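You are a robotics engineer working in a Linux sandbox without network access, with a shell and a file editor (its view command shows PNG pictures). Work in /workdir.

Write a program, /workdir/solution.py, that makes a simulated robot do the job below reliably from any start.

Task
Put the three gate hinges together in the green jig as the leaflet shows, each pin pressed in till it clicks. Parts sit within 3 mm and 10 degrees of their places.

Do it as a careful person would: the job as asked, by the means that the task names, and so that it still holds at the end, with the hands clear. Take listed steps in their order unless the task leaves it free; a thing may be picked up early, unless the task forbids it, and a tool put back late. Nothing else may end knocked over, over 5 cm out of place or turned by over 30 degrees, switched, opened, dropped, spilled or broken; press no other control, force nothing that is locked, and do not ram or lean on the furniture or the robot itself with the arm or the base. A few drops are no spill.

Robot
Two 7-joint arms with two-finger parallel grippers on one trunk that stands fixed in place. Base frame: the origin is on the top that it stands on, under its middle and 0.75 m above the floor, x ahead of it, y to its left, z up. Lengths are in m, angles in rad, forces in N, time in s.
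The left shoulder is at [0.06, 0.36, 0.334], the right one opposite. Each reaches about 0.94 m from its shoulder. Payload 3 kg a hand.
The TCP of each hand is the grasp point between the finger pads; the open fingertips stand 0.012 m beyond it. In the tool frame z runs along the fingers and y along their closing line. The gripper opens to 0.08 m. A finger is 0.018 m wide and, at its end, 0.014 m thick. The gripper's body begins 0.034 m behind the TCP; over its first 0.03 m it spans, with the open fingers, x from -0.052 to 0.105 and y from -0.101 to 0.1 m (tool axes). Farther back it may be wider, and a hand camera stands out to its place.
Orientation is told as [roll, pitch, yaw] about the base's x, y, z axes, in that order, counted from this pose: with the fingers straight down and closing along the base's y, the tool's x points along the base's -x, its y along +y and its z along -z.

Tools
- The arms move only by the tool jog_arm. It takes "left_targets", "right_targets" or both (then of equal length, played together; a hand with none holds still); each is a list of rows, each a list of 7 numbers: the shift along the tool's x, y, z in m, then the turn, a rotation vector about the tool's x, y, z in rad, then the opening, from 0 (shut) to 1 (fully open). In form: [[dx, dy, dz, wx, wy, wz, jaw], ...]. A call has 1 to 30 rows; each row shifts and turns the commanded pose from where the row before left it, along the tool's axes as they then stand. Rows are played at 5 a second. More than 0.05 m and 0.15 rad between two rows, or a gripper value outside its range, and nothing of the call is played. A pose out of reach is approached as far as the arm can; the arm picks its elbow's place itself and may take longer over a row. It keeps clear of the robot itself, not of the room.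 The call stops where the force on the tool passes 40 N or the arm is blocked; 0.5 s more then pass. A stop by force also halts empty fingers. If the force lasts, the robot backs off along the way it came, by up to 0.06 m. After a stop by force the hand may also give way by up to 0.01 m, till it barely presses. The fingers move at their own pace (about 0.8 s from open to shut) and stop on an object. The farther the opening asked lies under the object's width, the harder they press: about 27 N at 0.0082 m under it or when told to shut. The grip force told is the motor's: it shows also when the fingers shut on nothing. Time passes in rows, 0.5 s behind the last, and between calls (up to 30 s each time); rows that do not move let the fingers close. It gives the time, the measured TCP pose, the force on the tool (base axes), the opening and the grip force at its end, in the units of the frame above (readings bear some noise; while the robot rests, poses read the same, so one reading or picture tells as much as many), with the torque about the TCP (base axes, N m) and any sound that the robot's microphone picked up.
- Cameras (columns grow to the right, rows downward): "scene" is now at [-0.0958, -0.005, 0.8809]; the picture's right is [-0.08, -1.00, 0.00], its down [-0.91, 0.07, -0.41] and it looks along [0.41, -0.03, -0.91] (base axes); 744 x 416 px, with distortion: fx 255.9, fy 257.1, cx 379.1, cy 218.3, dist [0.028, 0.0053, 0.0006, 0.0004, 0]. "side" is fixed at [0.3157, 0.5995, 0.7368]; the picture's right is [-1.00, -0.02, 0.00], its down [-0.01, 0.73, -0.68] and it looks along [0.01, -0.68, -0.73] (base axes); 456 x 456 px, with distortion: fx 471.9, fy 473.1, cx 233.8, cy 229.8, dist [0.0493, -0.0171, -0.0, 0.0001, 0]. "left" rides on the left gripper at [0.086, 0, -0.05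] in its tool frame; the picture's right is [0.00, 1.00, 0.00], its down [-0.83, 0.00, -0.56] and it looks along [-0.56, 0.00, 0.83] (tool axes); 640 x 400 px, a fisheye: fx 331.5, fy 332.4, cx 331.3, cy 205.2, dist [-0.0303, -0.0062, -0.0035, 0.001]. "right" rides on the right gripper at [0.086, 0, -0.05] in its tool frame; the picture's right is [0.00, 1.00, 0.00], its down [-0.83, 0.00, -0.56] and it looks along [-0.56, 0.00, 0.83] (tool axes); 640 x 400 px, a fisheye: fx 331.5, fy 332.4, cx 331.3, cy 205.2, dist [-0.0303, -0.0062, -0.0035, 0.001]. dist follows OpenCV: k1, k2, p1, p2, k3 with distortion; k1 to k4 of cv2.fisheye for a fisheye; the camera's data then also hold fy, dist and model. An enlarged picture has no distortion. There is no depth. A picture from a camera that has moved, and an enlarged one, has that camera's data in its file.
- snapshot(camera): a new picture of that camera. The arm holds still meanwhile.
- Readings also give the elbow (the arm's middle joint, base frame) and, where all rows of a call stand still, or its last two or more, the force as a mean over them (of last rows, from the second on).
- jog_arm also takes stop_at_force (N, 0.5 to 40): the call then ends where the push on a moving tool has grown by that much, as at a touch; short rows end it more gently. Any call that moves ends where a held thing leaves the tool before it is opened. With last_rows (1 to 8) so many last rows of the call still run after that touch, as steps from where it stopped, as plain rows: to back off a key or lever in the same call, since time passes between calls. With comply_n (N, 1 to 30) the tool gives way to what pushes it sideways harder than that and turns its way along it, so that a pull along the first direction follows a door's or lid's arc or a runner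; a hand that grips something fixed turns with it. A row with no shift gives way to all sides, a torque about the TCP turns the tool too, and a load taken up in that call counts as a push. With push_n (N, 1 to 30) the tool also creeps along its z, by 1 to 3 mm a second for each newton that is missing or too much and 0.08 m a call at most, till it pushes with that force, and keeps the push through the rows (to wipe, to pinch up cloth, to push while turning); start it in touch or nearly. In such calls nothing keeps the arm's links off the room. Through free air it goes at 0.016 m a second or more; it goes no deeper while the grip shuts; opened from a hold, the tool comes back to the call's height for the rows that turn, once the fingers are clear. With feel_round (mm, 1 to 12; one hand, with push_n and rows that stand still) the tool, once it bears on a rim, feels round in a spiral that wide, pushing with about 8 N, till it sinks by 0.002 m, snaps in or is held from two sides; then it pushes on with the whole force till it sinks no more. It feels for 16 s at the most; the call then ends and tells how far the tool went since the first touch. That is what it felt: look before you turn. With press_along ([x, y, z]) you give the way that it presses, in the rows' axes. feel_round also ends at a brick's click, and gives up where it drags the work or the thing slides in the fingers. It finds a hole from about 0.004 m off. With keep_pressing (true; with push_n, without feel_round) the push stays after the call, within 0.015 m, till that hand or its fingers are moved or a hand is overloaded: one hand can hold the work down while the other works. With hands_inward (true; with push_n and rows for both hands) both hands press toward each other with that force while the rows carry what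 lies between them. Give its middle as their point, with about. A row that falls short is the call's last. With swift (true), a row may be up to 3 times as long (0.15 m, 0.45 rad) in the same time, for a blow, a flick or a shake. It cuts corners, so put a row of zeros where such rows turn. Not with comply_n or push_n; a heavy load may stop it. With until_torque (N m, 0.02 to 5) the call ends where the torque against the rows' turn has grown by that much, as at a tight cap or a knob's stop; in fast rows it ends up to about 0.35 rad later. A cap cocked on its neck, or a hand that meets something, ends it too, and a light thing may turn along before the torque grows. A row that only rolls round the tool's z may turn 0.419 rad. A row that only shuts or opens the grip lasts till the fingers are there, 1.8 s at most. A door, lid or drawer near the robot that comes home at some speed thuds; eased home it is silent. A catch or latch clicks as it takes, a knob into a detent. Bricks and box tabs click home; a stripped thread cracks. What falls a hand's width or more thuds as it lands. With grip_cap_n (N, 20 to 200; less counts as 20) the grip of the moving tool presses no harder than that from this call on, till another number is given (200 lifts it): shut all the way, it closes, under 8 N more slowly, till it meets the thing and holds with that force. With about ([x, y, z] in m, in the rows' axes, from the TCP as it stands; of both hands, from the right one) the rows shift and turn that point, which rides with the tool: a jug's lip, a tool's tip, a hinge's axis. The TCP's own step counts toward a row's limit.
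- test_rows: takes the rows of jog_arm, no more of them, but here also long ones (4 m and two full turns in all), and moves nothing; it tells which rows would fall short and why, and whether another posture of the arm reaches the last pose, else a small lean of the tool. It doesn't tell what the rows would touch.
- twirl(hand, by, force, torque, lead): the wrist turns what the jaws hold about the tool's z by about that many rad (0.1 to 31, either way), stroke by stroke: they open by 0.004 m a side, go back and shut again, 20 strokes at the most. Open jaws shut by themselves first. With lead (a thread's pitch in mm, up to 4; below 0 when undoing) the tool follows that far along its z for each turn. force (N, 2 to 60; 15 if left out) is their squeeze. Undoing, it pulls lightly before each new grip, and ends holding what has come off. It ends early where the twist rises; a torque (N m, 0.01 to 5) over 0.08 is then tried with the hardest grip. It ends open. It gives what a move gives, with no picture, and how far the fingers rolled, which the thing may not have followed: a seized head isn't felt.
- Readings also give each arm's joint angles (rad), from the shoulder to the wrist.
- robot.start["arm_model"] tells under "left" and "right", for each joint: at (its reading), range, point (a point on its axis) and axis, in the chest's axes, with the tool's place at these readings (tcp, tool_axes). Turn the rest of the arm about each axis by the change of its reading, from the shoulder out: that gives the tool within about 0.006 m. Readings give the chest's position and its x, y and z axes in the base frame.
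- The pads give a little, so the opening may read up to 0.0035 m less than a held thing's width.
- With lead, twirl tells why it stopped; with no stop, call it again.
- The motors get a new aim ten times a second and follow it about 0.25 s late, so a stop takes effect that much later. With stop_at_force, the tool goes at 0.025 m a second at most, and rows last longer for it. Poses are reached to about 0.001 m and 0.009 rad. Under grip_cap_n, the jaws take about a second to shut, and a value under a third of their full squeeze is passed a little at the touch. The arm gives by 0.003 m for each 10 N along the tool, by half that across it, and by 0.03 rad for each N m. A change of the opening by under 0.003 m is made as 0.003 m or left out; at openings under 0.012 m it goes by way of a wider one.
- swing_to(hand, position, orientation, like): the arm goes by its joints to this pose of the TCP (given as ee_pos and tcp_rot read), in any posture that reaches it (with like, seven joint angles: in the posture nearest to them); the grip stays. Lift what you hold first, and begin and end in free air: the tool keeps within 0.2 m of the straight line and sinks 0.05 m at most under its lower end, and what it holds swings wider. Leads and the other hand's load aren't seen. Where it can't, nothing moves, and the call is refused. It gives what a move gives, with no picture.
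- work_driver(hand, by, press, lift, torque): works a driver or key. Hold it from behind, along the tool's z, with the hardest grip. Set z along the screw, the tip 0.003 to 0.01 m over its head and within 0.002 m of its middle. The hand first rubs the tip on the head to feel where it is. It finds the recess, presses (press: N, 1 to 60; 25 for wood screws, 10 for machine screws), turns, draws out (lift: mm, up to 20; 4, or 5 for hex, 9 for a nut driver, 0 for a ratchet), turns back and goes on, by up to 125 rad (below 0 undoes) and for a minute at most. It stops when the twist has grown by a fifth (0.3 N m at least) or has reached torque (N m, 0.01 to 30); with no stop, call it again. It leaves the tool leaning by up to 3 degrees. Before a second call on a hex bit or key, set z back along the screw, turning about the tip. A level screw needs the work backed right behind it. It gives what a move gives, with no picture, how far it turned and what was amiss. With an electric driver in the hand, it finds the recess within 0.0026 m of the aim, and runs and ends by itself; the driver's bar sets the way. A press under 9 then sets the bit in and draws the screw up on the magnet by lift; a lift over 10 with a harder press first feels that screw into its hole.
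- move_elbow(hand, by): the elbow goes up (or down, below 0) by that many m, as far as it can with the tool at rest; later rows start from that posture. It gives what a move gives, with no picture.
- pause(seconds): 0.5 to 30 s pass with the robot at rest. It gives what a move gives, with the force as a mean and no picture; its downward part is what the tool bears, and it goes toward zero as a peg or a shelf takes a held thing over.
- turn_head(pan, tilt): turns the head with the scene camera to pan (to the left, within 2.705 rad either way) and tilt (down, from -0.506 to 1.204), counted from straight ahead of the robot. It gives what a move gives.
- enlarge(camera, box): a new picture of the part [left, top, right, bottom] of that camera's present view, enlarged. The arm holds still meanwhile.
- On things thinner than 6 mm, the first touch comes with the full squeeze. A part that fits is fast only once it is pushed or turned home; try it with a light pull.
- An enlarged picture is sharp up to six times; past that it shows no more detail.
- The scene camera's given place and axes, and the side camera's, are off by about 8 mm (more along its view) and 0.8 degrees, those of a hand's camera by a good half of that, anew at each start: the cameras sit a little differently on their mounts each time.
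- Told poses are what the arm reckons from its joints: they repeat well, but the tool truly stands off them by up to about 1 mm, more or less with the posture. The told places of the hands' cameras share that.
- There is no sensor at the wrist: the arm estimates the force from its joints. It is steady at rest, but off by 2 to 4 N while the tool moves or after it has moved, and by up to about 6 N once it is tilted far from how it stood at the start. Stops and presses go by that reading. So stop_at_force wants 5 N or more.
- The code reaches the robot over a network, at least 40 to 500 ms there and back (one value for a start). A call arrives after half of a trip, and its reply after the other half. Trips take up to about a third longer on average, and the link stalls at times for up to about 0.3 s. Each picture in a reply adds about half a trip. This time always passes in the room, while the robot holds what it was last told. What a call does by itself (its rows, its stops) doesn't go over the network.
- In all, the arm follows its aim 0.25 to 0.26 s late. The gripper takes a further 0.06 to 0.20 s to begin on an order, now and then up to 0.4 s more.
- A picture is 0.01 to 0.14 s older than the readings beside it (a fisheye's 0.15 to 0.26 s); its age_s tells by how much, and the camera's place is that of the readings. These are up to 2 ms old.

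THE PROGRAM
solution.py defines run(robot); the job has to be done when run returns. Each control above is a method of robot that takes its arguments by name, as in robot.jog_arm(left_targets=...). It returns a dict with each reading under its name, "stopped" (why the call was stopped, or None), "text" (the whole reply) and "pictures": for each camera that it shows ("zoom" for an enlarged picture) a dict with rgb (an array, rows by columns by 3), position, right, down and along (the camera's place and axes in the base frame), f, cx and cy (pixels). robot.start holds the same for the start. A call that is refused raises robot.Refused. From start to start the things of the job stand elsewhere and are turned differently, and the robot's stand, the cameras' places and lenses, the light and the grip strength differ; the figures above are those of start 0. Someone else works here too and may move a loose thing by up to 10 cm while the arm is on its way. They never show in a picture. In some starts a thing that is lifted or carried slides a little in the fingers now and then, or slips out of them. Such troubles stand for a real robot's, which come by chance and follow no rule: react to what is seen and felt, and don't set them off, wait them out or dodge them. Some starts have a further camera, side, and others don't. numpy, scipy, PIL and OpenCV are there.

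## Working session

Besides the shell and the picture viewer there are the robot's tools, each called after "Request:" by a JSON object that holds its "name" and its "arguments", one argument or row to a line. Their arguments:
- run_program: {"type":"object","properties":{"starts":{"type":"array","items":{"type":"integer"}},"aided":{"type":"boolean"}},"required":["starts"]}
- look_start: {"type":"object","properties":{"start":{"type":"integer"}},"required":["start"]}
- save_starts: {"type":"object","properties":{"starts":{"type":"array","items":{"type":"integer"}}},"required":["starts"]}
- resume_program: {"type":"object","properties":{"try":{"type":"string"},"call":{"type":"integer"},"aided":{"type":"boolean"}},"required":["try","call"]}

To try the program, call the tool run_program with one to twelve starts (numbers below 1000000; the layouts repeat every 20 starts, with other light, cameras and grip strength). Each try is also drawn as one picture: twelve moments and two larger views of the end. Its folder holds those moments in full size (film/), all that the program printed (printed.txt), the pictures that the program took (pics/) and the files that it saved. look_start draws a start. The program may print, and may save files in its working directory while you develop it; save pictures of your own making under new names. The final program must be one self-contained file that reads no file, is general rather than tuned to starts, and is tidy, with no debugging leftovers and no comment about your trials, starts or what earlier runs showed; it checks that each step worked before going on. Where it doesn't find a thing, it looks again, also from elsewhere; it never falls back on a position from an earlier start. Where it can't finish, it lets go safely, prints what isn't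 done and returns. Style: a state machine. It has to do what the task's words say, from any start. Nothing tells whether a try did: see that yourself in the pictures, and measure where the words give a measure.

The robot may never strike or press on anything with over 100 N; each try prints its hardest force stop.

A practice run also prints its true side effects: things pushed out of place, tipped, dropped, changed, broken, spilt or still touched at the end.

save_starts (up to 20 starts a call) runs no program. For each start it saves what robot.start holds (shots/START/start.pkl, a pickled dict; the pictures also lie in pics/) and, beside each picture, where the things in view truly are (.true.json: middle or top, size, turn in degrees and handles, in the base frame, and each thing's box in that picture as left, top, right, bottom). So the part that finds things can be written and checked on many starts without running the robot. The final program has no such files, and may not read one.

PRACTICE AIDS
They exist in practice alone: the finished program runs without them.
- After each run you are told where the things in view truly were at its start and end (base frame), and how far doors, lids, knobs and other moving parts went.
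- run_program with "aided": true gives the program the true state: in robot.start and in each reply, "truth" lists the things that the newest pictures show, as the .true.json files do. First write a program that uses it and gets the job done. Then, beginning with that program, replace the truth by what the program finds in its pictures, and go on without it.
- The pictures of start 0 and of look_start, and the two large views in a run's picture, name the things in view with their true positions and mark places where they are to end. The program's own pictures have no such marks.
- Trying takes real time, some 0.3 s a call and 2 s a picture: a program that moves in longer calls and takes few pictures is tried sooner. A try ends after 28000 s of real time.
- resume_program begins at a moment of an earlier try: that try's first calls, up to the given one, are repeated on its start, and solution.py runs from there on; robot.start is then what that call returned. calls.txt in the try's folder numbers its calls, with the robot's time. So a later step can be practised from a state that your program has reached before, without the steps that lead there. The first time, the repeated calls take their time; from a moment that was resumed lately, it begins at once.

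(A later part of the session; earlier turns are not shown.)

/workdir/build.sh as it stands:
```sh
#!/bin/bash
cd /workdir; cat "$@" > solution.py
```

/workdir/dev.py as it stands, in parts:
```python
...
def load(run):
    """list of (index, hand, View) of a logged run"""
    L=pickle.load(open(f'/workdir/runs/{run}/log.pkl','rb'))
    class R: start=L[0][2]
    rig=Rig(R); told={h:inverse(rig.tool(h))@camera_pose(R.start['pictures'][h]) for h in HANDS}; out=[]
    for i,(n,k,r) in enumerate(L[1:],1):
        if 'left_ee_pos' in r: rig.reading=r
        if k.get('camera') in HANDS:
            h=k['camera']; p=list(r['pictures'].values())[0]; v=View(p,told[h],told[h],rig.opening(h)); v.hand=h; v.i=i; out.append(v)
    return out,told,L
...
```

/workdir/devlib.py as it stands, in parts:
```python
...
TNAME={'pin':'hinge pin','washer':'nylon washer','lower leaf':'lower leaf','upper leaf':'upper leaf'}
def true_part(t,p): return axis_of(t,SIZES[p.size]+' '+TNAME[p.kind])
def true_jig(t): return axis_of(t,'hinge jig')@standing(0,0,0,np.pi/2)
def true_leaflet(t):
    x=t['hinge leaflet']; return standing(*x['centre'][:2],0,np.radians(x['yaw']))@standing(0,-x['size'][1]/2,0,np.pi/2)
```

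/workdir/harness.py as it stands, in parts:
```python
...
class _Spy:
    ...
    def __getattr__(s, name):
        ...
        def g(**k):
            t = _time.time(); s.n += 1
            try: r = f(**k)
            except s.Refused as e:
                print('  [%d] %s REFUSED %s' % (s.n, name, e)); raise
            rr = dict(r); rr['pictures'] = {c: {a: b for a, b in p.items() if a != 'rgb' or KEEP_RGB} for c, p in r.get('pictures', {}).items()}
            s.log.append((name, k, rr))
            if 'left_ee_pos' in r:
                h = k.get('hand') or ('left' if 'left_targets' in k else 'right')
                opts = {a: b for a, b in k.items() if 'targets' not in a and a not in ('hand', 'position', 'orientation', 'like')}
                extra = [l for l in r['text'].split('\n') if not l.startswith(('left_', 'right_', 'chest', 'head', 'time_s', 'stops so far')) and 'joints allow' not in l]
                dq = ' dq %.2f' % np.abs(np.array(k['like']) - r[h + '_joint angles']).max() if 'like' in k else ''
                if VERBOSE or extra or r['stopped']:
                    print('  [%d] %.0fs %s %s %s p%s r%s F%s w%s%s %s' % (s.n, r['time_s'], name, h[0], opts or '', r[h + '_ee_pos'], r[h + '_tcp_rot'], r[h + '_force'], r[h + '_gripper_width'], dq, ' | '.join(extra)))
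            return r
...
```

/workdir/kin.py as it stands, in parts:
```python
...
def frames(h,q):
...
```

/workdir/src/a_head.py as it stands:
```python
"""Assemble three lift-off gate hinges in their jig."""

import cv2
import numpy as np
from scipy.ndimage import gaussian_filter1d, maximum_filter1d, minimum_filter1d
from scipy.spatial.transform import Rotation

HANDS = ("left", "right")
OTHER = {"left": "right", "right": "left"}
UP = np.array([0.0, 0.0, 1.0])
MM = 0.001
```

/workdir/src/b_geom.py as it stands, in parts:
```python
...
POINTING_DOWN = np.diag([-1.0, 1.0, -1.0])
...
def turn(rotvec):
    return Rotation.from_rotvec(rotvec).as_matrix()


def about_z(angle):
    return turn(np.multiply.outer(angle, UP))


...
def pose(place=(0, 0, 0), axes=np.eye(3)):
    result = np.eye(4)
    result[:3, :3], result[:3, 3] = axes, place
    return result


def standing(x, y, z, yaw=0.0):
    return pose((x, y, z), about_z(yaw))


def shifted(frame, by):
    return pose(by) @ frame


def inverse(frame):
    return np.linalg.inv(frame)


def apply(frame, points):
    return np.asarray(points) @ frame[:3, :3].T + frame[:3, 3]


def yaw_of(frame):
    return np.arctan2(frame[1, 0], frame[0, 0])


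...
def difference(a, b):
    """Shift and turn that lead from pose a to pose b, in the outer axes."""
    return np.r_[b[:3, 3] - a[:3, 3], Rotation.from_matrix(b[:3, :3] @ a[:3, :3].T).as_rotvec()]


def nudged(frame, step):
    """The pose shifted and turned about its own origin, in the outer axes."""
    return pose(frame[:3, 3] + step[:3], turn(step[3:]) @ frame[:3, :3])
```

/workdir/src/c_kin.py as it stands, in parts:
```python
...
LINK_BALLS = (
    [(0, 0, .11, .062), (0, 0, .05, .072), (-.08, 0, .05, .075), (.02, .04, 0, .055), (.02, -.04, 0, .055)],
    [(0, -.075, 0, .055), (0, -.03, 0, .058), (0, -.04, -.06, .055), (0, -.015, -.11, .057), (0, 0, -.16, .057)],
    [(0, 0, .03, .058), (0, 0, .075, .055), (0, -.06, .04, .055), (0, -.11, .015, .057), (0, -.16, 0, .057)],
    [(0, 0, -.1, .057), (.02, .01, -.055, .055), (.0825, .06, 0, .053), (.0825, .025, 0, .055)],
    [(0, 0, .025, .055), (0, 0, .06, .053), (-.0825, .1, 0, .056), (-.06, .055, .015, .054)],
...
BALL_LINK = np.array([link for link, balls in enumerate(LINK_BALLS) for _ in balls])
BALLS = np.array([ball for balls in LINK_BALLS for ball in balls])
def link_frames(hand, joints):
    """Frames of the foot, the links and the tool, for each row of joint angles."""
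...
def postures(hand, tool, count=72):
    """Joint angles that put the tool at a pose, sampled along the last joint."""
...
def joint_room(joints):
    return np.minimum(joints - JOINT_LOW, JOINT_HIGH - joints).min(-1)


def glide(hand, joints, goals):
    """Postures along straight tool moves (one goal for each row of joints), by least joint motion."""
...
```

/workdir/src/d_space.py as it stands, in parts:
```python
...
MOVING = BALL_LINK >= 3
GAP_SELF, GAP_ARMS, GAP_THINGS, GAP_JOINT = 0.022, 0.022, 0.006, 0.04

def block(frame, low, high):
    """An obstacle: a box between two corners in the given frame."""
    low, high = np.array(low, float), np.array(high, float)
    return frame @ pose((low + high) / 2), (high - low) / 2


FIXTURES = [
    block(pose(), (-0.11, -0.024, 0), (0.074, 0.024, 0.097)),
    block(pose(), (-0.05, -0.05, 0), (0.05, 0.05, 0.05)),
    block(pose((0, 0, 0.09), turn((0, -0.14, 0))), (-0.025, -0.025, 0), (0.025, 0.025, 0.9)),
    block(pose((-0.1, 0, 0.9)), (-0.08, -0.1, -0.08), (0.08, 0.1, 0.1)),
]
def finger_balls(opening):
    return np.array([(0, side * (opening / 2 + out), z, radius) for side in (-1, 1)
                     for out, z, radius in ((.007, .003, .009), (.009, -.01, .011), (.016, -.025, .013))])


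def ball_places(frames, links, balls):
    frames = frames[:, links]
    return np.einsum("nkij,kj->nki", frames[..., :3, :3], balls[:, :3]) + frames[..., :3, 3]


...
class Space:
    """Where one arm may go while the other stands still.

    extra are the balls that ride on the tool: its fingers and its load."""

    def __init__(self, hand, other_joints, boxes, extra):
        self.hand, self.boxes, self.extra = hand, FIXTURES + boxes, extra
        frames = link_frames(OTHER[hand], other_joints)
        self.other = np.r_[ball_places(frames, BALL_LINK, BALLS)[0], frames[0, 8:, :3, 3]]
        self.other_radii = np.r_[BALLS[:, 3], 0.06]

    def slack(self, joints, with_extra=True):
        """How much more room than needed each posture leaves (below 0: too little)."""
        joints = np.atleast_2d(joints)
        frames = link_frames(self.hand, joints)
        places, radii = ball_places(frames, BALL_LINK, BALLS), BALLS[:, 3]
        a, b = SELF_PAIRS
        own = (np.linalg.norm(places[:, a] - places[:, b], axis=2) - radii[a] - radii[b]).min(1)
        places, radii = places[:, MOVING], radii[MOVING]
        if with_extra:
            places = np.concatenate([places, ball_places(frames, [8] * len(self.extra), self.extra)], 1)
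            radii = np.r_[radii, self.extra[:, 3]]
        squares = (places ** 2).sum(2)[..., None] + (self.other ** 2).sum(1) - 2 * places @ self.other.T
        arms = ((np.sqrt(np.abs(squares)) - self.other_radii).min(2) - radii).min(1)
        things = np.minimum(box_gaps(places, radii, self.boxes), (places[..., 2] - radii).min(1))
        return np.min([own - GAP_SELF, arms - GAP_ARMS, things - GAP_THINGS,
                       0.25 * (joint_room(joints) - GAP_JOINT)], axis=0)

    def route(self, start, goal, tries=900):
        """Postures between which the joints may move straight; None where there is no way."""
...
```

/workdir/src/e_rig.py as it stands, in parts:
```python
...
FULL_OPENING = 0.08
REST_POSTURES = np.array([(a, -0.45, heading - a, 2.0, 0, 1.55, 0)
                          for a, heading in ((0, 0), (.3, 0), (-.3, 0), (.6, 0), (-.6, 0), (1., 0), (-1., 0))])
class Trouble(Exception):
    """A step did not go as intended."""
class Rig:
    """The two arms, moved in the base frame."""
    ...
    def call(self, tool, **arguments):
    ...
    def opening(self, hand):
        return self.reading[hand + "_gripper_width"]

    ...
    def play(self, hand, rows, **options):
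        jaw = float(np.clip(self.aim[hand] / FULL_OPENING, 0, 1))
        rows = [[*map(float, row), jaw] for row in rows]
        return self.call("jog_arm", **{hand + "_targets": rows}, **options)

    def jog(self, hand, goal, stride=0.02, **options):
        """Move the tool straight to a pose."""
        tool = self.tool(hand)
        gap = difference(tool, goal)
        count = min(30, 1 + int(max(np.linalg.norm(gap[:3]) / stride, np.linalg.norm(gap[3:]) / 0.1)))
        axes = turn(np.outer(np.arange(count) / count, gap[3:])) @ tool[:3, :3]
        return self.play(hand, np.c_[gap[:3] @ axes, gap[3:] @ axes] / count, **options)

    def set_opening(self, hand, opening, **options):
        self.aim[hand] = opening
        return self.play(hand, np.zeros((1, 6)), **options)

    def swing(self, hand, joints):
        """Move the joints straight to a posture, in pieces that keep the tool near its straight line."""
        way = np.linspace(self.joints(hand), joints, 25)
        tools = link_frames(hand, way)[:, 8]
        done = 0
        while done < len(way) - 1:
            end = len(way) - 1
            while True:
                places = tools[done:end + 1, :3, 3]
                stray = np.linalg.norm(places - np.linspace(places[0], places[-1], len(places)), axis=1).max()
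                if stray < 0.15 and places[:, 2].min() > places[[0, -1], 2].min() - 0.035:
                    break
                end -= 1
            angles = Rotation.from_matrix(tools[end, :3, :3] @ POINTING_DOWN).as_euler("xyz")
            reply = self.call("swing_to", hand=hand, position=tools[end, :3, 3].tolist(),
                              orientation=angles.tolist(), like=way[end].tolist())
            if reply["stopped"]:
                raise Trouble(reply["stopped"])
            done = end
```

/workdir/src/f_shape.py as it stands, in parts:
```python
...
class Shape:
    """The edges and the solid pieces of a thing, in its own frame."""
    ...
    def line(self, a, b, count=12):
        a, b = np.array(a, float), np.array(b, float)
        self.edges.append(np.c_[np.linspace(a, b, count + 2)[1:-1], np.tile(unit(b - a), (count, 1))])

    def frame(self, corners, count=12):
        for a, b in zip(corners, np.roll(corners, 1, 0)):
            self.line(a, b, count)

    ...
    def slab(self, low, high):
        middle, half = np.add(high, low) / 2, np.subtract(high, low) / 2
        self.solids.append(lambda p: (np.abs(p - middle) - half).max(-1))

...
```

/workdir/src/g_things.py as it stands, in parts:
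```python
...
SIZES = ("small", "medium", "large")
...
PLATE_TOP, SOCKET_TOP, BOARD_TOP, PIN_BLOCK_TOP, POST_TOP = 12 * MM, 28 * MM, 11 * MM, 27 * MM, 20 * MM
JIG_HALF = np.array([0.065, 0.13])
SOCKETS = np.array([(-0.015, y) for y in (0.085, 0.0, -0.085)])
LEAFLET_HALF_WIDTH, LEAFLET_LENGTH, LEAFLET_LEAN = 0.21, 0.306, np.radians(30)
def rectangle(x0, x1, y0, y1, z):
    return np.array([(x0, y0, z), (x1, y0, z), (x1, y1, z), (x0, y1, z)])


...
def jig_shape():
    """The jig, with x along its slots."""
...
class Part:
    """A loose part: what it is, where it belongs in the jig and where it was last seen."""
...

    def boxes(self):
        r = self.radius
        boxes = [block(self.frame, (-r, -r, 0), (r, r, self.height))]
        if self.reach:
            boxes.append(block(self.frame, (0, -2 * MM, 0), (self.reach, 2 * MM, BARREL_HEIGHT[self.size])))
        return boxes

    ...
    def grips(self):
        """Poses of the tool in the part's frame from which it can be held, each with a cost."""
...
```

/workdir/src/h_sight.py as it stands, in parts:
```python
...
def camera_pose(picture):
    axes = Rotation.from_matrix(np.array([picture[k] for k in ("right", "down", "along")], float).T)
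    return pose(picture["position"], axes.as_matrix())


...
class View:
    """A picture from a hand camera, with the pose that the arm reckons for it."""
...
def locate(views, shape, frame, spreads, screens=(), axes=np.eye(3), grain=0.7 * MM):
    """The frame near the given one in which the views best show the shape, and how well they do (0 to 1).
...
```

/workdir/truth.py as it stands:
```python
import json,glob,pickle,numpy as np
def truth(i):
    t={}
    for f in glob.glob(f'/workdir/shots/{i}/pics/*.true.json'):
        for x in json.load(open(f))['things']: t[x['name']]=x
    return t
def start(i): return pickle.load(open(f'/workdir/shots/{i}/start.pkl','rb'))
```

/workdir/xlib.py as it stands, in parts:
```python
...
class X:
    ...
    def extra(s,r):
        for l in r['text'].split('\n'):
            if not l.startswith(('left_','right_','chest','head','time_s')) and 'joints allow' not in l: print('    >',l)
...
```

```bash
cd /workdir && python3 - <<'EOF'
s=open('src/a_head.py').read()
s=s.replace('import cv2\n','from collections import namedtuple\n\nimport cv2\n')
open('src/a_head.py','w').write(s)
s=open('src/d_space.py').read()
s=s.replace('''    def slack(self, joints, with_extra=True):''','''    def slack(self, joints):''').replace('''        places, radii = places[:, MOVING], radii[MOVING]
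        if with_extra:
            places = np.concatenate([places, ball_places(frames, [8] * len(self.extra), self.extra)], 1)
            radii = np.r_[radii, self.extra[:, 3]]
''','''        places = np.concatenate([places[:, MOVING], ball_places(frames, [8] * len(self.extra), self.extra)], 1)
        radii = np.r_[radii[MOVING], self.extra[:, 3]]
''')
open('src/d_space.py','w').write(s)
EOF
cat > src/i_pilot.py <<'EOF'


# ---------------------------------------------------------------- choosing postures and ways

Stance = namedtuple("Stance", "cost slack hand joints park tool")
LEAST_SLACK = -0.005


def stances(hand, now, tools, lift, boxes, opening):
    """Postures lift above any of the tool poses, from which the hand can go straight down to it; best first.

    now holds the present joint angles of both arms. The other arm is parked elsewhere where that helps."""
    found = [postures(hand, tool, 90) for tool in tools]
    goals, joints = np.repeat(tools, [len(rows) for rows in found], 0), np.concatenate(found)
    usable = (joint_room(joints) > GAP_JOINT) & (np.abs(joints[:, 0]) < 2.2)
    goals, joints, result = goals[usable], joints[usable], []
    effort = 0.02 * np.abs(joints - now[hand]).sum(1) + 0.1 * np.abs(joints[:, 4])

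    def cramp(slack):
        return 100 * np.maximum(0, 0.015 - slack)

    for index, park in enumerate([now[OTHER[hand]], *REST_POSTURES] if len(joints) else []):
        space = Space(hand, park, boxes, finger_balls(opening))
        slack = space.slack(joints)
        best = np.argsort(effort + cramp(slack))[:30]
        best = best[slack[best] > LEAST_SLACK]
        if len(best):
            tracks = glide(hand, joints[best], pose(lift * UP) @ goals[best])
            slack = space.slack(tracks.reshape(-1, 7)).reshape(len(best), -1).min(1)
            haste = np.abs(np.diff(tracks, axis=1)).max((1, 2))
            costs = effort[best] + cramp(slack) + 3 * haste + 0.2 * (index > 0)
            result += [Stance(cost, room, hand, track[-1], park, goal)
                       for cost, room, track, goal, pace in zip(costs, slack, tracks, goals[best], haste)
                       if room > LEAST_SLACK and pace < 0.25]
        if any(stance.slack > 0.013 for stance in result):
            break
        if index == 0 and Space(hand, None, boxes, space.extra).slack(joints).max() < max(
                [LEAST_SLACK] + [stance.slack + 0.002 for stance in result]):
            break
    return sorted(result, key=lambda stance: stance.cost)
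EOF
python3 - <<'EOF'
s=open('/workdir/src/d_space.py').read()
s=s.replace('''        frames = link_frames(OTHER[hand], other_joints)
        self.other = np.r_[ball_places(frames, BALL_LINK, BALLS)[0], frames[0, 8:, :3, 3]]
        self.other_radii = np.r_[BALLS[:, 3], 0.06]
''','''        frames = link_frames(OTHER[hand], np.zeros(7) if other_joints is None else other_joints)
        balls = np.r_[np.c_[ball_places(frames, BALL_LINK, BALLS)[0], BALLS[:, 3]], [(*frames[0, 8, :3, 3], 0.06)]]
        if other_joints is None:
            balls = balls[:len(LINK_BALLS[0])]
        self.other, self.other_radii = balls[:, :3], balls[:, 3]
''')
open('/workdir/src/d_space.py','w').write(s)
EOF
sed -i 's/\[a-h\]/[a-i]/' dev.py
cat > reach2.py <<'EOF'
from dev import *
import sys
def leaflet_box(f): return block(f@pose(axes=turn((0,LEAFLET_LEAN,0))),(0,-.21,0),(.05,.21,.308))
def choose(part,parts,J,fixed,now):
    def boxes(skip): return fixed+[b for p in parts if p not in skip for b in p.boxes()]
    stack=[p for p in parts if p.size==part.size and p.seated]
    G=part.grips(); groups={}
    for k,(g,c,lean) in enumerate(G): groups.setdefault(k if part.reach else lean,(c,[],lean))[1].append(g)
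    best=(9e9,); op=2*part.radius+.014; seat=J@part.seat
    for c,gs,lean in sorted(groups.values(),key=lambda g:g[0]):
        if c+.6>best[0]: break
        for h in HANDS:
            a=stances(h,now,[part.frame@g for g in gs],.05,boxes([part]),op)
            if not a or c+a[0].cost+.3>best[0]: continue
            b=stances(h,now,[seat@g for g in gs],part.mouth+.022-seat[2,3],boxes([part]+stack),op)
            if b and c+a[0].cost+b[0].cost<best[0]: best=(c+a[0].cost+b[0].cost,a[0],b[0],lean,c)
    return best
for i in map(int,sys.argv[1:]):
    t=truth(i); parts=[Part(k,s) for k in ('lower leaf','pin','washer','upper leaf') for s in range(3)]
    try:
        for p in parts: p.frame=true_part(t,p)
    except KeyError as e: print(i,'missing',e); continue
    J=true_jig(t); wy=max(.58,max(-p.frame[1,3] for p in parts)+.115)
    fixed=[block(pose(),(-1,-2,0),(1,-wy,2)),block(pose(),(.63,-1,0),(1,1,2)),leaflet_box(true_leaflet(t)),block(J,(-.065,-.13,0),(.065,.13,.012))]
    now={h:REST_POSTURES[0] for h in HANDS}; out=[]; t0=time.time()
    for p in parts:
        b=choose(p,parts,J,fixed,now)
        out.append('%s%d:FAIL'%(p.kind[0],p.size) if len(b)==1 else '%s%d:%s %2.0f/%2.0f%s%s%s'%(p.kind[0],p.size,b[1].hand[0].upper(),b[1].slack*1e3,b[2].slack*1e3,' ln%d'%b[3] if b[3] else '',' f' if abs(b[1].joints[4])>1.7 else '',' back' if b[4]>=.8 else ''))
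        p.frame=J@p.seat; p.seated=True
    print(i,'%.0fs'%(time.time()-t0),' | '.join(out),flush=True)
EOF
export OMP_NUM_THREADS=1 OPENBLAS_NUM_THREADS=1; (python3 reach2.py 0 1 2 3 4 5 6 7 8 9 > r_a.txt 2>&1 & python3 reach2.py 10 11 12 13 14 15 16 17 18 19 > r_b.txt 2>&1; wait); cat r_a.txt r_b.txt
```

```text
0 8s l0:R  9/16 | l1:R  9/23 | l2:R 20/18 | p0:L 26/44 | p1:R 19/33 f | p2:L 39/39 | w0:L 11/28 | w1:L 12/27 | w2:L 12/31 | u0:R 12/30 ln-10 | u1:R  8/26 ln-10 | u2:L 44/20
1 13s l0:R 12/16 ln10 | l1:R  9/23 | l2:R 16/25 | p0:L 24/41 | p1:L 39/41 | p2:L 29/43 | w0:L 12/20 | w1:L 12/19 | w2:L 12/36 | u0:R 12/18 ln-10 | u1:R  9/26 ln-10 | u2:L 44/21
2 13s l0:R  6/16 | l1:R  9/23 | l2:R 20/25 | p0:L 25/44 | p1:L 39/41 | p2:L 39/39 | w0:L 12/28 | w1:L 12/27 | w2:L 12/31 | u0:R 11/32 ln-10 | u1:R  9/26 ln-10 | u2:L 44/18
3 14s l0:L 10/16 | l1:R  9/22 | l2:R 33/25 | p0:L 24/40 | p1:L 29/33 | p2:L 39/32 | w0:L  2/28 | w1:L 12/17 ln-16 | w2:R 12/31 ln-8 f | u0:L 11/42 ln10 | u1:L  8/26 ln10 | u2:L 39/19
4 13s l0:R  9/16 | l1:R  9/23 | l2:R 22/25 | p0:L 25/40 | p1:L 28/33 | p2:L 39/29 | w0:L 12/21 ln-8 | w1:L 12/27 | w2:L 12/19 | u0:L 11/42 ln10 | u1:R  8/26 ln-10 | u2:L 43/21
5 9s l0:R 12/16 ln10 | l1:R  9/23 | l2:R 16/25 | p0:L 24/41 | p1:L 28/41 | p2:L 39/38 | w0:L 12/20 | w1:L 12/19 | w2:L 12/38 | u0:L 11/42 ln10 | u1:R  9/26 ln-10 | u2:L 44/21
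6 16s l0:L 11/10 ln10 f | l1:R  7/22 | l2:R 14/25 | p0:L 20/17 | p1:L 24/39 ln-10 | p2:L 27/39 | w0:R  8/16 ln-8 f | w1:R 12/17 ln-16 f | w2:R 12/30 ln-16 f | u0:L  5/21 f | u1:R  8/18 ln10 | u2:R 44/15
7 9s l0:R  9/16 | l1:R  9/23 | l2:R 21/17 | p0:L 24/41 | p1:L 29/41 | p2:L 39/32 | w0:L 12/20 | w1:L 12/27 | w2:L 12/36 | u0:R 11/42 ln-10 | u1:R  8/26 ln-10 | u2:L 17/21
8 16s l0:L  8/16 | l1:R 10/23 | l2:R 33/16 | p0:R 15/32 ln-10 | p1:R 22/24 | p2:L 39/29 ln-10 | w0:R 12/21 ln-8 f | w1:L 12/31 | w2:R 12/18 ln-8 f | u0:L  6/41 | u1:L  3/30 | u2:L 27/21
9 9s l0:R 10/16 | l1:R  9/23 | l2:R 17/25 | p0:L 26/36 | p1:L 29/33 | p2:L 39/32 | w0:L 11/22 ln-16 | w1:L 12/27 | w2:L 12/23 | u0:L 11/42 ln10 | u1:R  9/26 ln-10 | u2:L  7/22
10 18s l0:R  8/16 | l1:R 10/16 | l2:R 33/16 | p0:L 23/39 ln-10 | p1:R 11/18 ln10 | p2:L 25/29 | w0:L 12/15 ln-8 | w1:L 12/27 | w2:L 12/19 | u0:L 12/42 ln10 | u1:L  3/30 | u2:L 44/21
11 12s l0:R  9/16 | l1:R  9/23 | l2:R 17/25 | p0:L 26/23 | p1:L 31/30 ln-10 | p2:L 39/29 | w0:L 12/23 | w1:L 12/19 | w2:L 12/19 | u0:R  6/39 | u1:L  8/22 ln10 | u2:L 44/21
12 12s l0:R  9/13 | l1:R  9/21 | l2:R 18/25 | p0:L 24/39 | p1:L 39/29 | p2:L 39/32 | w0:L 12/28 | w1:L 12/27 | w2:L 12/23 | u0:L 11/42 ln10 | u1:L  9/20 ln-10 | u2:L 44/21
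13 9s l0:L  9/16 | l1:R 10/22 | l2:R 33/25 | p0:L 26/44 | p1:L 32/39 ln-10 | p2:L 26/39 | w0:L 12/34 ln-8 | w1:L 12/27 | w2:L 12/31 | u0:L 11/42 ln10 | u1:L  3/30 | u2:L 44/18
14 11s l0:R  9/16 | l1:R  9/23 | l2:R 16/25 | p0:L 25/40 | p1:L 36/46 | p2:L 39/25 | w0:R 12/15 ln-8 f | w1:L 12/19 | w2:L 12/25 | u0:R 11/42 ln-10 | u1:R  9/26 ln-10 | u2:L 44/21
15 13s l0:R 12/16 ln10 | l1:R  6/22 ln-10 | l2:R 15/20 | p0:L 18/40 | p1:L 39/29 | p2:L 39/32 | w0:L 12/15 ln-16 | w1:L 12/27 | w2:L 12/19 | u0:L 11/37 ln10 | u1:R  9/26 ln10 | u2:L 25/21
16 14s l0:R  9/16 | l1:R 10/23 | l2:R 33/18 | p0:L 26/44 | p1:L 31/40 ln-10 | p2:L 39/38 | w0:L 12/21 ln-8 | w1:L 12/27 | w2:L 12/32 | u0:R 11/42 ln-10 | u1:L  3/30 | u2:R 44/21
17 10s l0:R  9/16 | l1:R  9/23 | l2:R 16/16 | p0:L 26/44 | p1:L 29/39 | p2:L 39/39 | w0:L 11/20 ln-16 | w1:L 12/31 | w2:L 10/24 ln-8 | u0:R 11/42 ln-10 | u1:L  9/26 ln10 | u2:L 44/21
18 10s l0:R  9/16 | l1:R  9/23 | l2:R 20/25 | p0:L 24/44 | p1:L 29/41 | p2:L 39/12 | w0:L 12/20 | w1:L 10/18 ln-16 | w2:L 10/31 ln-8 | u0:R 11/42 ln-10 | u1:R  8/26 ln-10 | u2:L 32/15
19 13s l0:R  9/16 | l1:R  9/16 | l2:R 23/20 | p0:L 26/44 | p1:L 35/39 | p2:L 32/39 | w0:R  8/16 ln-8 f | w1:L  5/31 | w2:R 12/17 ln-16 f | u0:R 11/42 ln10 | u1:L  9/26 ln10 | u2:L 44/21
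```

```bash
cd /workdir && python3 - <<'EOF'
s=open('src/d_space.py').read()
s=s.replace("0.022, 0.022, 0.006, 0.04","0.022, 0.022, 0.004, 0.04")
s=s.replace('''    extra are the balls that ride on the tool: its fingers and its load."""

    def __init__(self, hand, other_joints, boxes, extra):
        self.hand, self.boxes, self.extra = hand, FIXTURES + boxes, extra''','''    extra are the balls that ride on the tool: its fingers and its load. A bolder arm goes nearer to things."""

    def __init__(self, hand, other_joints, boxes, extra, boldness=3.0):
        self.hand, self.boxes, self.extra, self.boldness = hand, FIXTURES + boxes, extra, boldness''')
s=s.replace("things - GAP_THINGS,","self.boldness * (things - GAP_THINGS),")
open('src/d_space.py','w').write(s)
s=open('src/e_rig.py').read()
a=s.index('    def jog('); b=s.index('    def set_opening')
s=s[:a]+'''    def jog(self, hand, *goals, stride=0.02, **options):
        """Move the tool straight from pose to pose."""
        tool, rows = self.tool(hand), []
        for goal in goals:
            gap = difference(tool, goal)
            count = 1 + int(max(np.linalg.norm(gap[:3]) / stride, np.linalg.norm(gap[3:]) / 0.1))
            axes = turn(np.outer(np.arange(count) / count, gap[3:])) @ tool[:3, :3]
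            rows.extend(np.c_[gap[:3] @ axes, gap[3:] @ axes] / count)
            tool = goal
        return self.play(hand, rows, **options)

'''+s[b:]
open('src/e_rig.py','w').write(s)
EOF
cat >> src/g_things.py <<'EOF'


class Bench:
    """What is known of the things on the top."""

    def __init__(self):
        self.parts = [Part(kind, size) for kind in ("lower leaf", "pin", "washer", "upper leaf") for size in range(3)]
        self.jig_shape, self.jig, self.leaflet = jig_shape(), None, None
        self.surveyed = False

    def stack(self, size):
        return [part for part in self.parts if part.size == size and part.seated]

    def boxes(self, without=()):
        """The obstacles for the arms; where the things are not known yet, the room that they may take."""
        known = [part for part in self.parts if part.frame is not None]
        side = max([0.58] + [0.115 - part.frame[1, 3] for part in known])
        boxes = [block(pose(), (-1, -2, 0), (1, -side, 2)), block(pose(), (0.63, -1, 0), (1, 1, 2))]
        if self.leaflet is None:
            boxes.append(block(pose(), (0.1, -1, 0), (1, 1, 0.28)))
        else:
            face = self.leaflet @ pose(axes=turn((0, LEAFLET_LEAN, 0)))
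            boxes.append(block(face, (-0.005, -LEAFLET_HALF_WIDTH - 0.005, 0), (0.05, LEAFLET_HALF_WIDTH + 0.005, LEAFLET_LENGTH)))
        if not self.surveyed:
            boxes.append(block(pose(), (0.1, -1, 0), (1, 1, 0.09)))
        if self.jig is not None:
            boxes.append(block(self.jig, (*-JIG_HALF, 0), (*JIG_HALF, PLATE_TOP)))
        return boxes + [box for part in known if part not in without for box in part.boxes()]

    def screens(self, near, without=()):
        """The shapes that may hide something at the place near."""
        return [(part.shape, part.frame) for part in self.parts if part.frame is not None and part not in without
                and np.linalg.norm(part.frame[:2, 3] - near[:2, 3]) < 0.12]
EOF
cat >> src/i_pilot.py <<'EOF'


class Pilot:
    """Brings a hand from one place of work to the next."""

    def __init__(self, rig, bench):
        self.rig, self.bench = rig, bench
        self.load = {hand: np.zeros((0, 4)) for hand in HANDS}

    def stances(self, hand, tools, lift=0.0, without=(), opening=FULL_OPENING):
        now = {each: self.rig.joints(each) for each in HANDS}
        return stances(hand, now, tools, lift, self.bench.boxes(without), opening)

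    def travel(self, hand, joints):
        """Swing an arm to a posture, round the things and the other arm."""
        extra = np.r_[finger_balls(self.rig.opening(hand)), self.load[hand]]
        for _ in range(3):
            if np.abs(self.rig.joints(hand) - joints).max() < 0.03:
                return
            space = Space(hand, self.rig.joints(OTHER[hand]), self.bench.boxes(), extra, boldness=0.5)
            way = space.route(self.rig.joints(hand), joints)
            if way is None:
                raise Trouble(f"the {hand} arm has no free way")
            if all(self.rig.swing(hand, posture) < 0.25 or posture is way[-1] for posture in way):
                return
        raise Trouble(f"the {hand} arm does not follow its way")

    def take_up(self, choices):
        """Go to the first of the stances that the robot accepts."""
        trouble = Trouble("no posture reaches the place")
        while choices:
            stance = choices[0]
            try:
                if Space(OTHER[stance.hand], self.rig.joints(stance.hand), [], finger_balls(FULL_OPENING)).slack(stance.park) < 0:
                    self.travel(stance.hand, REST_POSTURES[0])
                self.travel(OTHER[stance.hand], stance.park)
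                self.travel(stance.hand, stance.joints)
                return stance
            except Trouble as error:
                trouble = error
                note(error)
                choices = [other for other in choices if np.abs(other.joints - stance.joints).max() > 0.3]
        raise trouble


class Eyes:
    """The hand cameras."""

    def __init__(self, rig):
        pictures = rig.robot.start["pictures"]
        self.rig, self.told = rig, {hand: inverse(rig.tool(hand)) @ camera_pose(pictures[hand]) for hand in HANDS}
        self.mount = dict(self.told)
        self.lens = {hand: self.view_of(hand, pictures[hand]) for hand in HANDS}

    def view_of(self, hand, picture):
        return View(picture, self.told[hand], self.mount[hand], self.rig.opening(hand))

    def whole(self, hand):
        return self.view_of(hand, self.rig.call("snapshot", camera=hand)["pictures"][hand])

    def close(self, hand, points, margin=0.006):
        """An enlarged view of the points, with a margin round them."""
        lens = self.lens[hand]
        points = np.reshape(points, (-1, 1, 3)) + margin * np.r_[np.eye(3), -np.eye(3)]
        pixels = lens.pixels(apply(inverse(self.rig.tool(hand) @ self.mount[hand]), points.reshape(-1, 3)))
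        low, high = np.clip(pixels.min(0), 0, lens.size), np.clip(pixels.max(0), 0, lens.size)
        half = np.clip((high - low).max() / 2, 54, lens.size.min() / 2)
        middle = np.clip((low + high) / 2, half, lens.size - half)
        box = [int(value) for value in (*(middle - half), *(middle + half))]
        return self.view_of(hand, self.rig.call("enlarge", camera=hand, box=box)["pictures"]["zoom"])
EOF
python3 - <<'EOF'
s=open('/workdir/src/e_rig.py').read()
s=s.replace('''            done = end
''','''            done = end
        return np.abs(self.joints(hand) - joints).max()
''').replace('''in pieces that keep the tool near its straight line."""''','''in pieces that keep the tool near its straight line.

        Gives how far the joints ended from it."""''')
open('/workdir/src/e_rig.py','w').write(s)
s=open('/workdir/src/g_things.py').read()
s=s.replace('''    def boxes(self):
        r = self.radius''','''    def corners(self, frame):
        r = self.radius
        points = [*rectangle(-r, r, -r, r, 0), *rectangle(-r, r, -r, r, self.height)]
        return apply(frame, points + [(self.reach, 0, 0), (self.reach, 0, self.grip_level)])

    def boxes(self):
        r = self.radius''')
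open('/workdir/src/g_things.py','w').write(s)
EOF
cat > job1.py <<'EOF'


KEEP_RGB=True; VERBOSE=True
def note(*a): print('#',*a)
def mm(d): return '[%s | %s]'%(' '.join('%.1f'%(v*1000) for v in d[:3]),' '.join('%.1f'%np.degrees(v) for v in d[3:]))
def tool_down(x, y, z, yaw, pitch=0.0):
    return pose((x, y, z), about_z(yaw) @ POINTING_DOWN @ turn((0, pitch, 0)))
LOOK_GAP = 0.022
class Job:
    def __init__(self, robot):
        self.rig, self.bench = Rig(robot), Bench()
        self.eyes, self.pilot = Eyes(self.rig), Pilot(self.rig, self.bench)
        self.truth={x['name']:x for x in robot.start['truth']}
    def learn(self):
        for n,k,r in self.rig.robot.log[-3:]:
            for x in r.get('truth',[]): self.truth[x['name']]=x
    def view_from(self, hand, tools):
        self.pilot.take_up(self.pilot.stances(hand, tools)); self.rig.call('pause',seconds=.5)
        v=self.eyes.whole(hand); self.learn(); return v
    def survey(self):
        rig,bench=self.rig,self.bench
        for h in HANDS:
            g=rig.tool(h); g[2,3]=.37; rig.jog(h,g,stride=.04)
        for h,y in (('left',.2),('right',-.22)):
            self.view_from(h,[tool_down(.36,y,.36,0)])
            self.view_from(h,[tool_down(.36,y,.36,0,.45)])
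        bench.jig=true_jig(self.truth); bench.leaflet=true_leaflet(self.truth)
        for h,ys in (('right',(-.42,-.26)),('left',(.3,.12))):
            self.pilot.travel(OTHER[h],REST_POSTURES[0]); self.calibrate(h)
            for y in ys: self.view_from(h,[tool_down(x,y,.2,np.pi+a,.15) for x in (.33,) for a in (0,)])
        for p in bench.parts: p.frame=true_part(self.truth,p)
        bench.surveyed=True
    def calibrate(self,hand):
        bench,eyes=self.bench,self.eyes; groups=[]
        for along,yaw in ((-.045,.4),(.045,.4+2.1),(0,.4-2.1)):
            x,y,_=apply(bench.jig,(0,along,0))
            whole=self.view_from(hand,[tool_down(x,y,.14,yaw+a) for a in (-.35,0,.35)])
            f,q=locate([whole],bench.jig_shape,bench.jig,(.007,.007,.005,.008,.008,.03),grain=1.5*MM)
            views=[eyes.close(hand,apply(f,rectangle(-.035,.04,s-.02,s+.02,.02))) for s in SOCKETS[[0,2],1]]
            f,q2=locate(views,bench.jig_shape,f,(.001,.001,.002,.005,.005,.005)); note('cal',mm(difference(bench.jig,f)),q,q2)
            groups.append((views,f))
        told=eyes.told[hand]
        def gaps(p):
            return np.concatenate([difference(nudged(bench.jig,p[6:]),v[0].tool@told@nudged(np.eye(4),p[:6])@inverse(v[0].camera)@f)*(1,1,1,.1,.1,.1) for v,f in groups]+[p[8:11]*(10,1,1),p[3:6]*.01])/MM
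        r=least_squares(gaps,np.zeros(12)); note('mount',hand,mm(r.x[:6]),'jig',mm(r.x[6:]),'rest',np.abs(r.fun).max())
        eyes.mount[hand]=told@nudged(np.eye(4),r.x[:6]); bench.jig=nudged(bench.jig,r.x[6:])
    def choose(self,part):
        groups={}
        for k,(grip,cost,lean) in enumerate(part.grips()): groups.setdefault(k if part.reach else lean,(cost,[]))[1].append(grip)
        best=(np.inf,); opening=2*part.radius+.014; seat=self.bench.jig@part.seat
        for cost,grips in sorted(groups.values(),key=lambda g:g[0]):
            for hand in HANDS:
                if cost+.6>best[0]: break
                a=self.pilot.stances(hand,[part.frame@g for g in grips],.05,[part],opening)
                if not a or cost+a[0].cost+.3>best[0]: continue
                b=self.pilot.stances(hand,[seat@g for g in grips],part.mouth+LOOK_GAP-part.seat[2,3],[part]+self.bench.stack(part.size),opening)
                if b and cost+a[0].cost+b[0].cost<best[0]: best=(cost+a[0].cost+b[0].cost,a)
        return best[1]
    def see_stored(self,hand,part,spread):
        view=self.eyes.close(hand,part.corners(part.frame),.004+2*spread); screens=self.bench.screens(part.frame,[part])
        if part.kind=='pin':
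            b=Shape(); b.slab((-.03,-.03,0),(.03,.03,PIN_BLOCK_TOP)); screens.append((b,standing(*part.frame[:2,3],0)))
        tilt=.004 if part.reach else .015
        f,q=locate([view],part.shape,part.frame,(spread,spread,.7*MM,tilt,tilt,spread*15*(part.reach>0)),screens)
        note('stored',mm(difference(part.frame,f)),'q %.2f'%q); self.learn(); return f,q
    def see_held(self,hand,part,spread=1.0):
        tool=self.rig.tool(hand); frame=tool@self.held
        view=self.eyes.close(hand,part.corners(frame),.006); frame=view.tool@self.held
        f,q=locate([view],part.shape,frame,spread*np.array([1.5*MM,.4*MM,2.5*MM,.01,.04,.06*(part.reach>0)]),axes=view.tool[:3,:3])
        new=inverse(view.tool)@f; note('held',mm(difference(self.held,new)),'q %.2f'%q,'at',mm(difference(pose(axes=new[:3,:3]),new@pose((0,0,part.grip_level))))); self.held=new; return q
    def see_target(self,hand,part):
        bench=self.bench; stack=bench.stack(part.size); seat=bench.jig@part.seat
        mouth=seat@pose((0,0,part.mouth-part.seat[2,3])); r=.022
        pts=list(apply(mouth,rectangle(-r,r,-r,r,0)))+list(apply(bench.jig,rectangle(-.035,.04,SOCKETS[part.size,1]-r,SOCKETS[part.size,1]+r,.015)))
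        view=self.eyes.close(hand,pts,.002); held=(part.shape,view.tool@self.held)
        jig,q=locate([view],bench.jig_shape,bench.jig@pose((*SOCKETS[part.size],0))@pose((*-SOCKETS[part.size],0)),(.0015,.0015,.7*MM,.003,.003,.005),[held]+bench.screens(seat,[part]))
        note('jig',mm(difference(seat,jig@part.seat)),'q %.2f'%q)
        if not stack: return jig@part.seat
        base=stack[min(1,len(stack)-1)]
        screens=[held,(bench.jig_shape,jig)]+[(p.shape,jig@inverse(bench.jig)@p.frame) for p in stack if p is not base]
        f0=jig@base.seat
        f,q=locate([view],base.shape,f0,(.6*MM,.6*MM,(1.5 if base.kind=='pin' else .4)*MM,.01,.01,.02*(base.reach>0)),screens)
        note('base',base.name,mm(difference(f0,f)),'q %.2f'%q)
        top=apply(f,(0,0,base.height)); seat=jig@part.seat; seat[:2,3]=top[:2]
        return seat
    def do(self,part):
        rig,bench,pilot=self.rig,self.bench,self.pilot
        print('=====',part.name)
        for attempt in range(4):
            choices=self.choose(part); hand=choices[0].hand
            rig.set_opening(hand,2*part.radius+.014)
            st=pilot.take_up(choices); rig.call('pause',seconds=.5); grip=inverse(part.frame)@st.tool
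            f,q=self.see_stored(hand,part,.002)
            if q>.3: break
            self.eyes.whole(hand); self.learn(); f=true_part(self.truth,part); note('MOVED?',mm(difference(part.frame,f)),self.truth[SIZES[part.size]+' '+TNAME[part.kind]]); part.frame=f
        def upright(f): return standing(*apply(f,(0,0,part.grip_level))-part.grip_level*UP,yaw_of(f))
        part.frame=upright(f); goal=part.frame@grip
        rig.jog(hand,shifted(goal,.04*UP),goal,stride=.01,stop_at_force=8)
        f,q=self.see_stored(hand,part,.001); note('grip miss',mm(difference(rig.tool(hand),upright(f)@grip)))
        rig.set_opening(hand,0.0); self.held=inverse(rig.tool(hand))@f; part.frame=None
        rig.jog(hand,shifted(rig.tool(hand),.05*UP),stride=.01)
        if self.see_held(hand,part)<.25 or abs(rig.opening(hand)-2*part.radius)>.003: self.eyes.whole(hand); self.learn(); raise Trouble('lost')
        pilot.load[hand]=part.balls(self.held); seat=bench.jig@part.seat; lift=part.mouth+LOOK_GAP-part.seat[2,3]
        spins=[0] if part.reach else np.arange(18)*np.pi/9
        st=pilot.take_up(pilot.stances(hand,[seat@standing(0,0,0,s)@inverse(self.held) for s in spins],lift,bench.stack(part.size),2*part.radius+.01))
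        rig.call('pause',seconds=.5); spin=inverse(seat)@st.tool@self.held
        if self.see_held(hand,part)<.25 or abs(rig.opening(hand)-2*part.radius)>.003: self.eyes.whole(hand); self.learn(); raise Trouble('lost')
        seat=self.see_target(hand,part); goal=seat@spin@inverse(self.held); depth=part.mouth-part.seat[2,3]
        rig.jog(hand,shifted(goal,(depth+.015)*UP),shifted(goal,(depth+.006)*UP),stride=.01)
        note('above miss',mm(difference(shifted(goal,(depth+.006)*UP),rig.tool(hand))))
        end={'washer':.003,'pin':-.006}.get(part.kind,-.002)
        rig.jog(hand,shifted(goal,(depth+.003)*UP),shifted(goal,end*UP),stride=.005,stop_at_force=10)
        note('in miss',mm(difference(goal,rig.tool(hand))))
        if part.kind=='pin':
            self.eyes.close(hand,part.corners(seat))
            r=rig.play(hand,np.zeros((10,6)),push_n=28); note('pressed',mm(difference(goal,rig.tool(hand))))
        self.eyes.close(hand,part.corners(seat)); frame=rig.tool(hand)@self.held
        rig.set_opening(hand,2*part.radius+.01); pilot.load[hand]=np.zeros((0,4))
        rig.jog(hand,shifted(goal,lift*UP))
        view=self.eyes.close(hand,part.corners(seat),.01); self.learn()
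        f,q=locate([view],part.shape,seat,(MM,MM,3*MM,.015,.015,.04*(part.reach>0)),[(bench.jig_shape,bench.jig)]+bench.screens(seat,[part]))
        note('SEATED',mm(difference(seat,f)),'q %.2f'%q,self.truth[SIZES[part.size]+' '+TNAME[part.kind]])
        part.frame=bench.jig@part.seat; part.seated=True
def run(robot):
    job=Job(robot); job.survey()
    for p in job.bench.parts: job.do(p)
    for h in HANDS: job.pilot.travel(h,REST_POSTURES[0])
EOF
sed -i 's/^from scipy.spatial.transform import Rotation/from scipy.optimize import least_squares\nfrom scipy.spatial.transform import Rotation/' src/a_head.py
python3 - <<'EOF'
s=open('/workdir/harness.py').read()
s=s.replace("rr['pictures'] = {c: {a: b for a, b in p.items() if a != 'rgb' or KEEP_RGB}","rr['pictures'] = {c: {a: (b if a != 'rgb' else cv2.imencode('.png', b)[1]) for a, b in p.items() if a != 'rgb' or KEEP_RGB}")
open('/workdir/harness.py','w').write(s)
s=open('/workdir/dev.py').read()
s=s.replace("p=list(r['pictures'].values())[0];","p=dict(list(r['pictures'].values())[0]); p['rgb']=p['rgb'] if p['rgb'].ndim==3 else cv2.imdecode(p['rgb'],1);")
open('/workdir/dev.py','w').write(s)
EOF
./build.sh src/[a-i]_*.py devlib.py job1.py harness.py; python3 -c "import solution"; df -h /workdir | tail -1
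```

```text
/dev/vda        252G  1.6G   80G   2% /
```

Request:
{"name": "run_program", "arguments": {
  "starts": [0],
  "aided": true
}}

```text
start 0: the program crashed; ended at 40 s after 30 calls; force stops 0; side effects: none; picture: runs/008_start0/film.png
truly, at the start (base frame, m): hinge jig middle [0.299, -0.034, 0.014], turned -21.0 degrees; small lower leaf middle [0.23, 0.148, 0.032], turned -95.0 degrees; small nylon washer middle [0.211, -0.421, 0.023], turned -101.0 degrees; small upper leaf middle [0.374, 0.277, 0.039], turned -95.0 degrees; medium lower leaf middle [0.245, 0.287, 0.036], turned -95.0 degrees; medium nylon washer middle [0.234, -0.303, 0.023], turned -101.0 degrees; medium upper leaf middle [0.365, 0.207, 0.043], turned -95.0 degrees; large lower leaf middle [0.243, 0.217, 0.039], turned -95.0 degrees; large nylon washer middle [0.223, -0.362, 0.023], turned -101.0 degrees; large upper leaf middle [0.356, 0.138, 0.048], turned -95.0 degrees; small hinge pin middle [0.301, -0.377, 0.037], turned -11.0 degrees; medium hinge pin middle [0.29, -0.436, 0.037], turned -11.0 degrees; large hinge pin middle [0.313, -0.318, 0.037], turned -11.0 degrees; hinge leaflet middle [0.58, -0.191, 0.133], turned -92.0 degrees; hinge leaf board middle [0.3, 0.212, 0.006], turned -95.0 degrees
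truly, at the end (base frame, m): hinge jig middle [0.299, -0.034, 0.014], turned -21.0 degrees; small lower leaf middle [0.23, 0.148, 0.032], turned -95.0 degrees; small nylon washer middle [0.211, -0.421, 0.023], turned -101.0 degrees; small upper leaf middle [0.374, 0.277, 0.039], turned -95.0 degrees; medium lower leaf middle [0.245, 0.287, 0.036], turned -95.0 degrees; medium nylon washer middle [0.234, -0.303, 0.023], turned -101.0 degrees; medium upper leaf middle [0.365, 0.207, 0.043], turned -95.0 degrees; large lower leaf middle [0.243, 0.217, 0.039], turned -95.0 degrees; large nylon washer middle [0.223, -0.362, 0.023], turned -101.0 degrees; large upper leaf middle [0.356, 0.138, 0.048], turned -95.0 degrees; small hinge pin middle [0.301, -0.377, 0.037], turned -11.0 degrees; medium hinge pin middle [0.29, -0.436, 0.037], turned -11.0 degrees; large hinge pin middle [0.313, -0.318, 0.037], turned -11.0 degrees; hinge leaf board middle [0.3, 0.212, 0.006], turned -95.0 degrees; hinge leaflet middle [0.58, -0.191, 0.133], turned -92.0 degrees; hinge pin board middle [0.262, -0.369, 0.014], turned -101.0 degrees
 w0.08 
  [9] 13s swing_to r  p[0.36, -0.2195, 0.3605] r[-0.002, 0.0, 0.004] F[1.1, 0.6, -0.2] w0.08 dq 0.01 
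  [10] 14s pause r {'seconds': 0.5} p[0.3598, -0.2196, 0.3602] r[-0.003, 0.002, 0.005] F[1.2, 0.4, 0.2] w0.08 
  [12] 16s swing_to r  p[0.3603, -0.2203, 0.3601] r[0.0, 0.448, -0.002] F[1.3, 0.6, -1.0] w0.08 dq 0.02 
  [13] 18s pause r {'seconds': 0.5} p[0.3603, -0.2203, 0.3601] r[0.0, 0.448, -0.002] F[1.6, 1.0, -1.2] w0.08 
  [15] 20s swing_to l  p[0.4755, 0.36, 0.5421] r[0.001, -0.044, -0.001] F[-0.3, -3.2, -0.4] w0.08 dq 0.00 
  [16] 23s swing_to r  p[0.341, -0.0499, 0.1402] r[0.0, 0.001, 0.752] F[0.2, 0.0, 0.1] w0.08 dq 0.01 
  [17] 24s pause r {'seconds': 0.5} p[0.3411, -0.0501, 0.1402] r[0.001, 0.002, 0.75] F[0.1, -0.1, 0.1] w0.08 
# cal [2.8 2.0 -5.1 | 0.0 -0.1 -0.4] 0.5548716269487167 0.7437829415911306
  [21] 29s swing_to r  p[0.2566, -0.0177, 0.1402] r[0.0, 0.0, 2.155] F[2.0, 0.5, -0.4] w0.08 dq 0.06 
  [22] 31s pause r {'seconds': 0.5} p[0.2571, -0.0177, 0.1402] r[0.0, 0.0, 2.152] F[1.8, 0.4, -0.4] w0.08 
# cal [-0.9 2.3 -5.1 | 0.1 -0.1 -0.4] 0.5272409411740095 0.7922384490158526
  [26] 37s swing_to r  p[0.2998, -0.0338, 0.14] r[0.0, 0.001, -2.051] F[0.0, -0.4, -0.9] w0.08 dq 0.06 
  [27] 38s pause r {'seconds': 0.5} p[0.2997, -0.0338, 0.14] r[0.002, 0.001, -2.051] F[0.0, -0.2, -1.0] w0.08 
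# cal [-1.0 -2.1 -5.0 | 0.0 -0.0 -0.5] 0.5256454721819532 0.7826570677528711
# mount right [-0.3 0.7 -5.7 | 0.0 0.2 -0.2] jig [0.5 0.1 0.0 | 0.0 -0.0 -0.1] rest 0.11040355254355118
real time 38 s
Traceback (most recent call last):
  File "solution.py", line 1106, in run
    try: _run(spy)
         ~~~~^^^^^
  File "solution.py", line 1075, in run
    job=Job(robot); job.survey()
                    ~~~~~~~~~~^^
  File "solution.py", line 980, in survey
    for y in ys: self.view_from(h,[tool_down(x,y,.2,np.pi+a,.15) for x in (.33,) for a in (0,)])
                 ~~~~~~~~~~~~~~^^^^^^^^^^^^^^^^^^^^^^^^^^^^^^^^^^^^^^^^^^^^^^^^^^^^^^^^^^^^^^^^^
  File "solution.py", line 968, in view_from
    self.pilot.take_up(self.pilot.stances(hand, tools)); self.rig.call('pause',seconds=.5)
    ~~~~~~~~~~~~~~~~~~^^^^^^^^^^^^^^^^^^^^^^^^^^^^^^^^^
  File "solution.py", line 898, in take_up
    raise trouble
<run_path>.Trouble: no posture reaches the place
```

```bash
cd /workdir && wc -l src/*.py && cat > t3.py <<'EOF'
from dev import *
def tool_down(x, y, z, yaw, pitch=0.0):
    return pose((x, y, z), about_z(yaw) @ POINTING_DOWN @ turn((0, pitch, 0)))
for i in (0,6):
  b=Bench(); t=truth(i); b.jig=true_jig(t); b.leaflet=true_leaflet(t); now={h:REST_POSTURES[0] for h in HANDS}
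  for h,y in (('right',-.42),('right',-.26),('left',.3),('left',.12)):
    for yaw,pitch,x in ((np.pi,.15,.33),(np.pi,0,.33),(np.pi,0,.36),(np.pi/2,0,.33),(-np.pi/2,0,.33),(np.pi/2,.3,.33),(-np.pi/2,.3,.33),(0,.6,.33),(0,.6,.28)):
        s=stances(h,now,[tool_down(x,y,.2,yaw,pitch)],0,b.boxes(),.08)
        print('%4.2f/%3.0f'%(s[0].cost,s[0].slack*1e3) if s else '   --   ',end='  ')
    print(i,h,y)
EOF
python3 t3.py
```

```text
   14 src/a_head.py
   65 src/b_geom.py
   98 src/c_kin.py
  117 src/d_space.py
   84 src/e_rig.py
   64 src/f_shape.py
  182 src/g_things.py
  191 src/h_sight.py
  110 src/i_pilot.py
  925 total
   --     1.39/  4  0.69/ 10     --        --        --     0.20/ 15  0.04/ 81  0.04/ 44  0 right -0.42
   --     0.58/ 12  0.18/ 17  0.26/ 17  0.24/ 16  0.12/ 16  1.54/  2  0.05/ 87  0.05/ 50  0 right -0.26
   --     0.53/ 13  0.22/ 17  1.22/  6  0.65/ 11     --     0.20/ 17  0.04/ 81  0.04/ 44  0 left 0.3
0.10/ 25  0.10/ 44  0.10/ 61  0.15/ 22  0.07/ 44  0.15/ 15  0.07/ 80  0.10/126  0.09/ 96  0 left 0.12
   --     1.39/  4  0.69/ 10     --        --        --     0.20/ 15  0.04/ 81  0.04/ 44  6 right -0.42
   --     0.58/ 12  0.18/ 17  0.26/ 17  0.24/ 16  0.12/ 16  1.54/  2  0.05/ 87  0.05/ 50  6 right -0.26
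   --     0.53/ 13  0.22/ 17  1.22/  6  0.65/ 11     --     0.20/ 17  0.04/ 81  0.04/ 44  6 left 0.3
0.10/ 25  0.10/ 44  0.10/ 61  0.15/ 22  0.07/ 44  0.15/ 15  0.07/ 80  0.10/ 65  0.09/ 96  6 left 0.12
```

```bash
cd /workdir && sed -i 's/self.view_from(h,\[tool_down(x,y,.2,np.pi+a,.15) for x in (.33,) for a in (0,)\])/self.view_from(h,[tool_down(.32,y,.2,0,.6)])/' job1.py && ./build.sh src/[a-i]_*.py devlib.py job1.py harness.py
```

```text
(no output)
```

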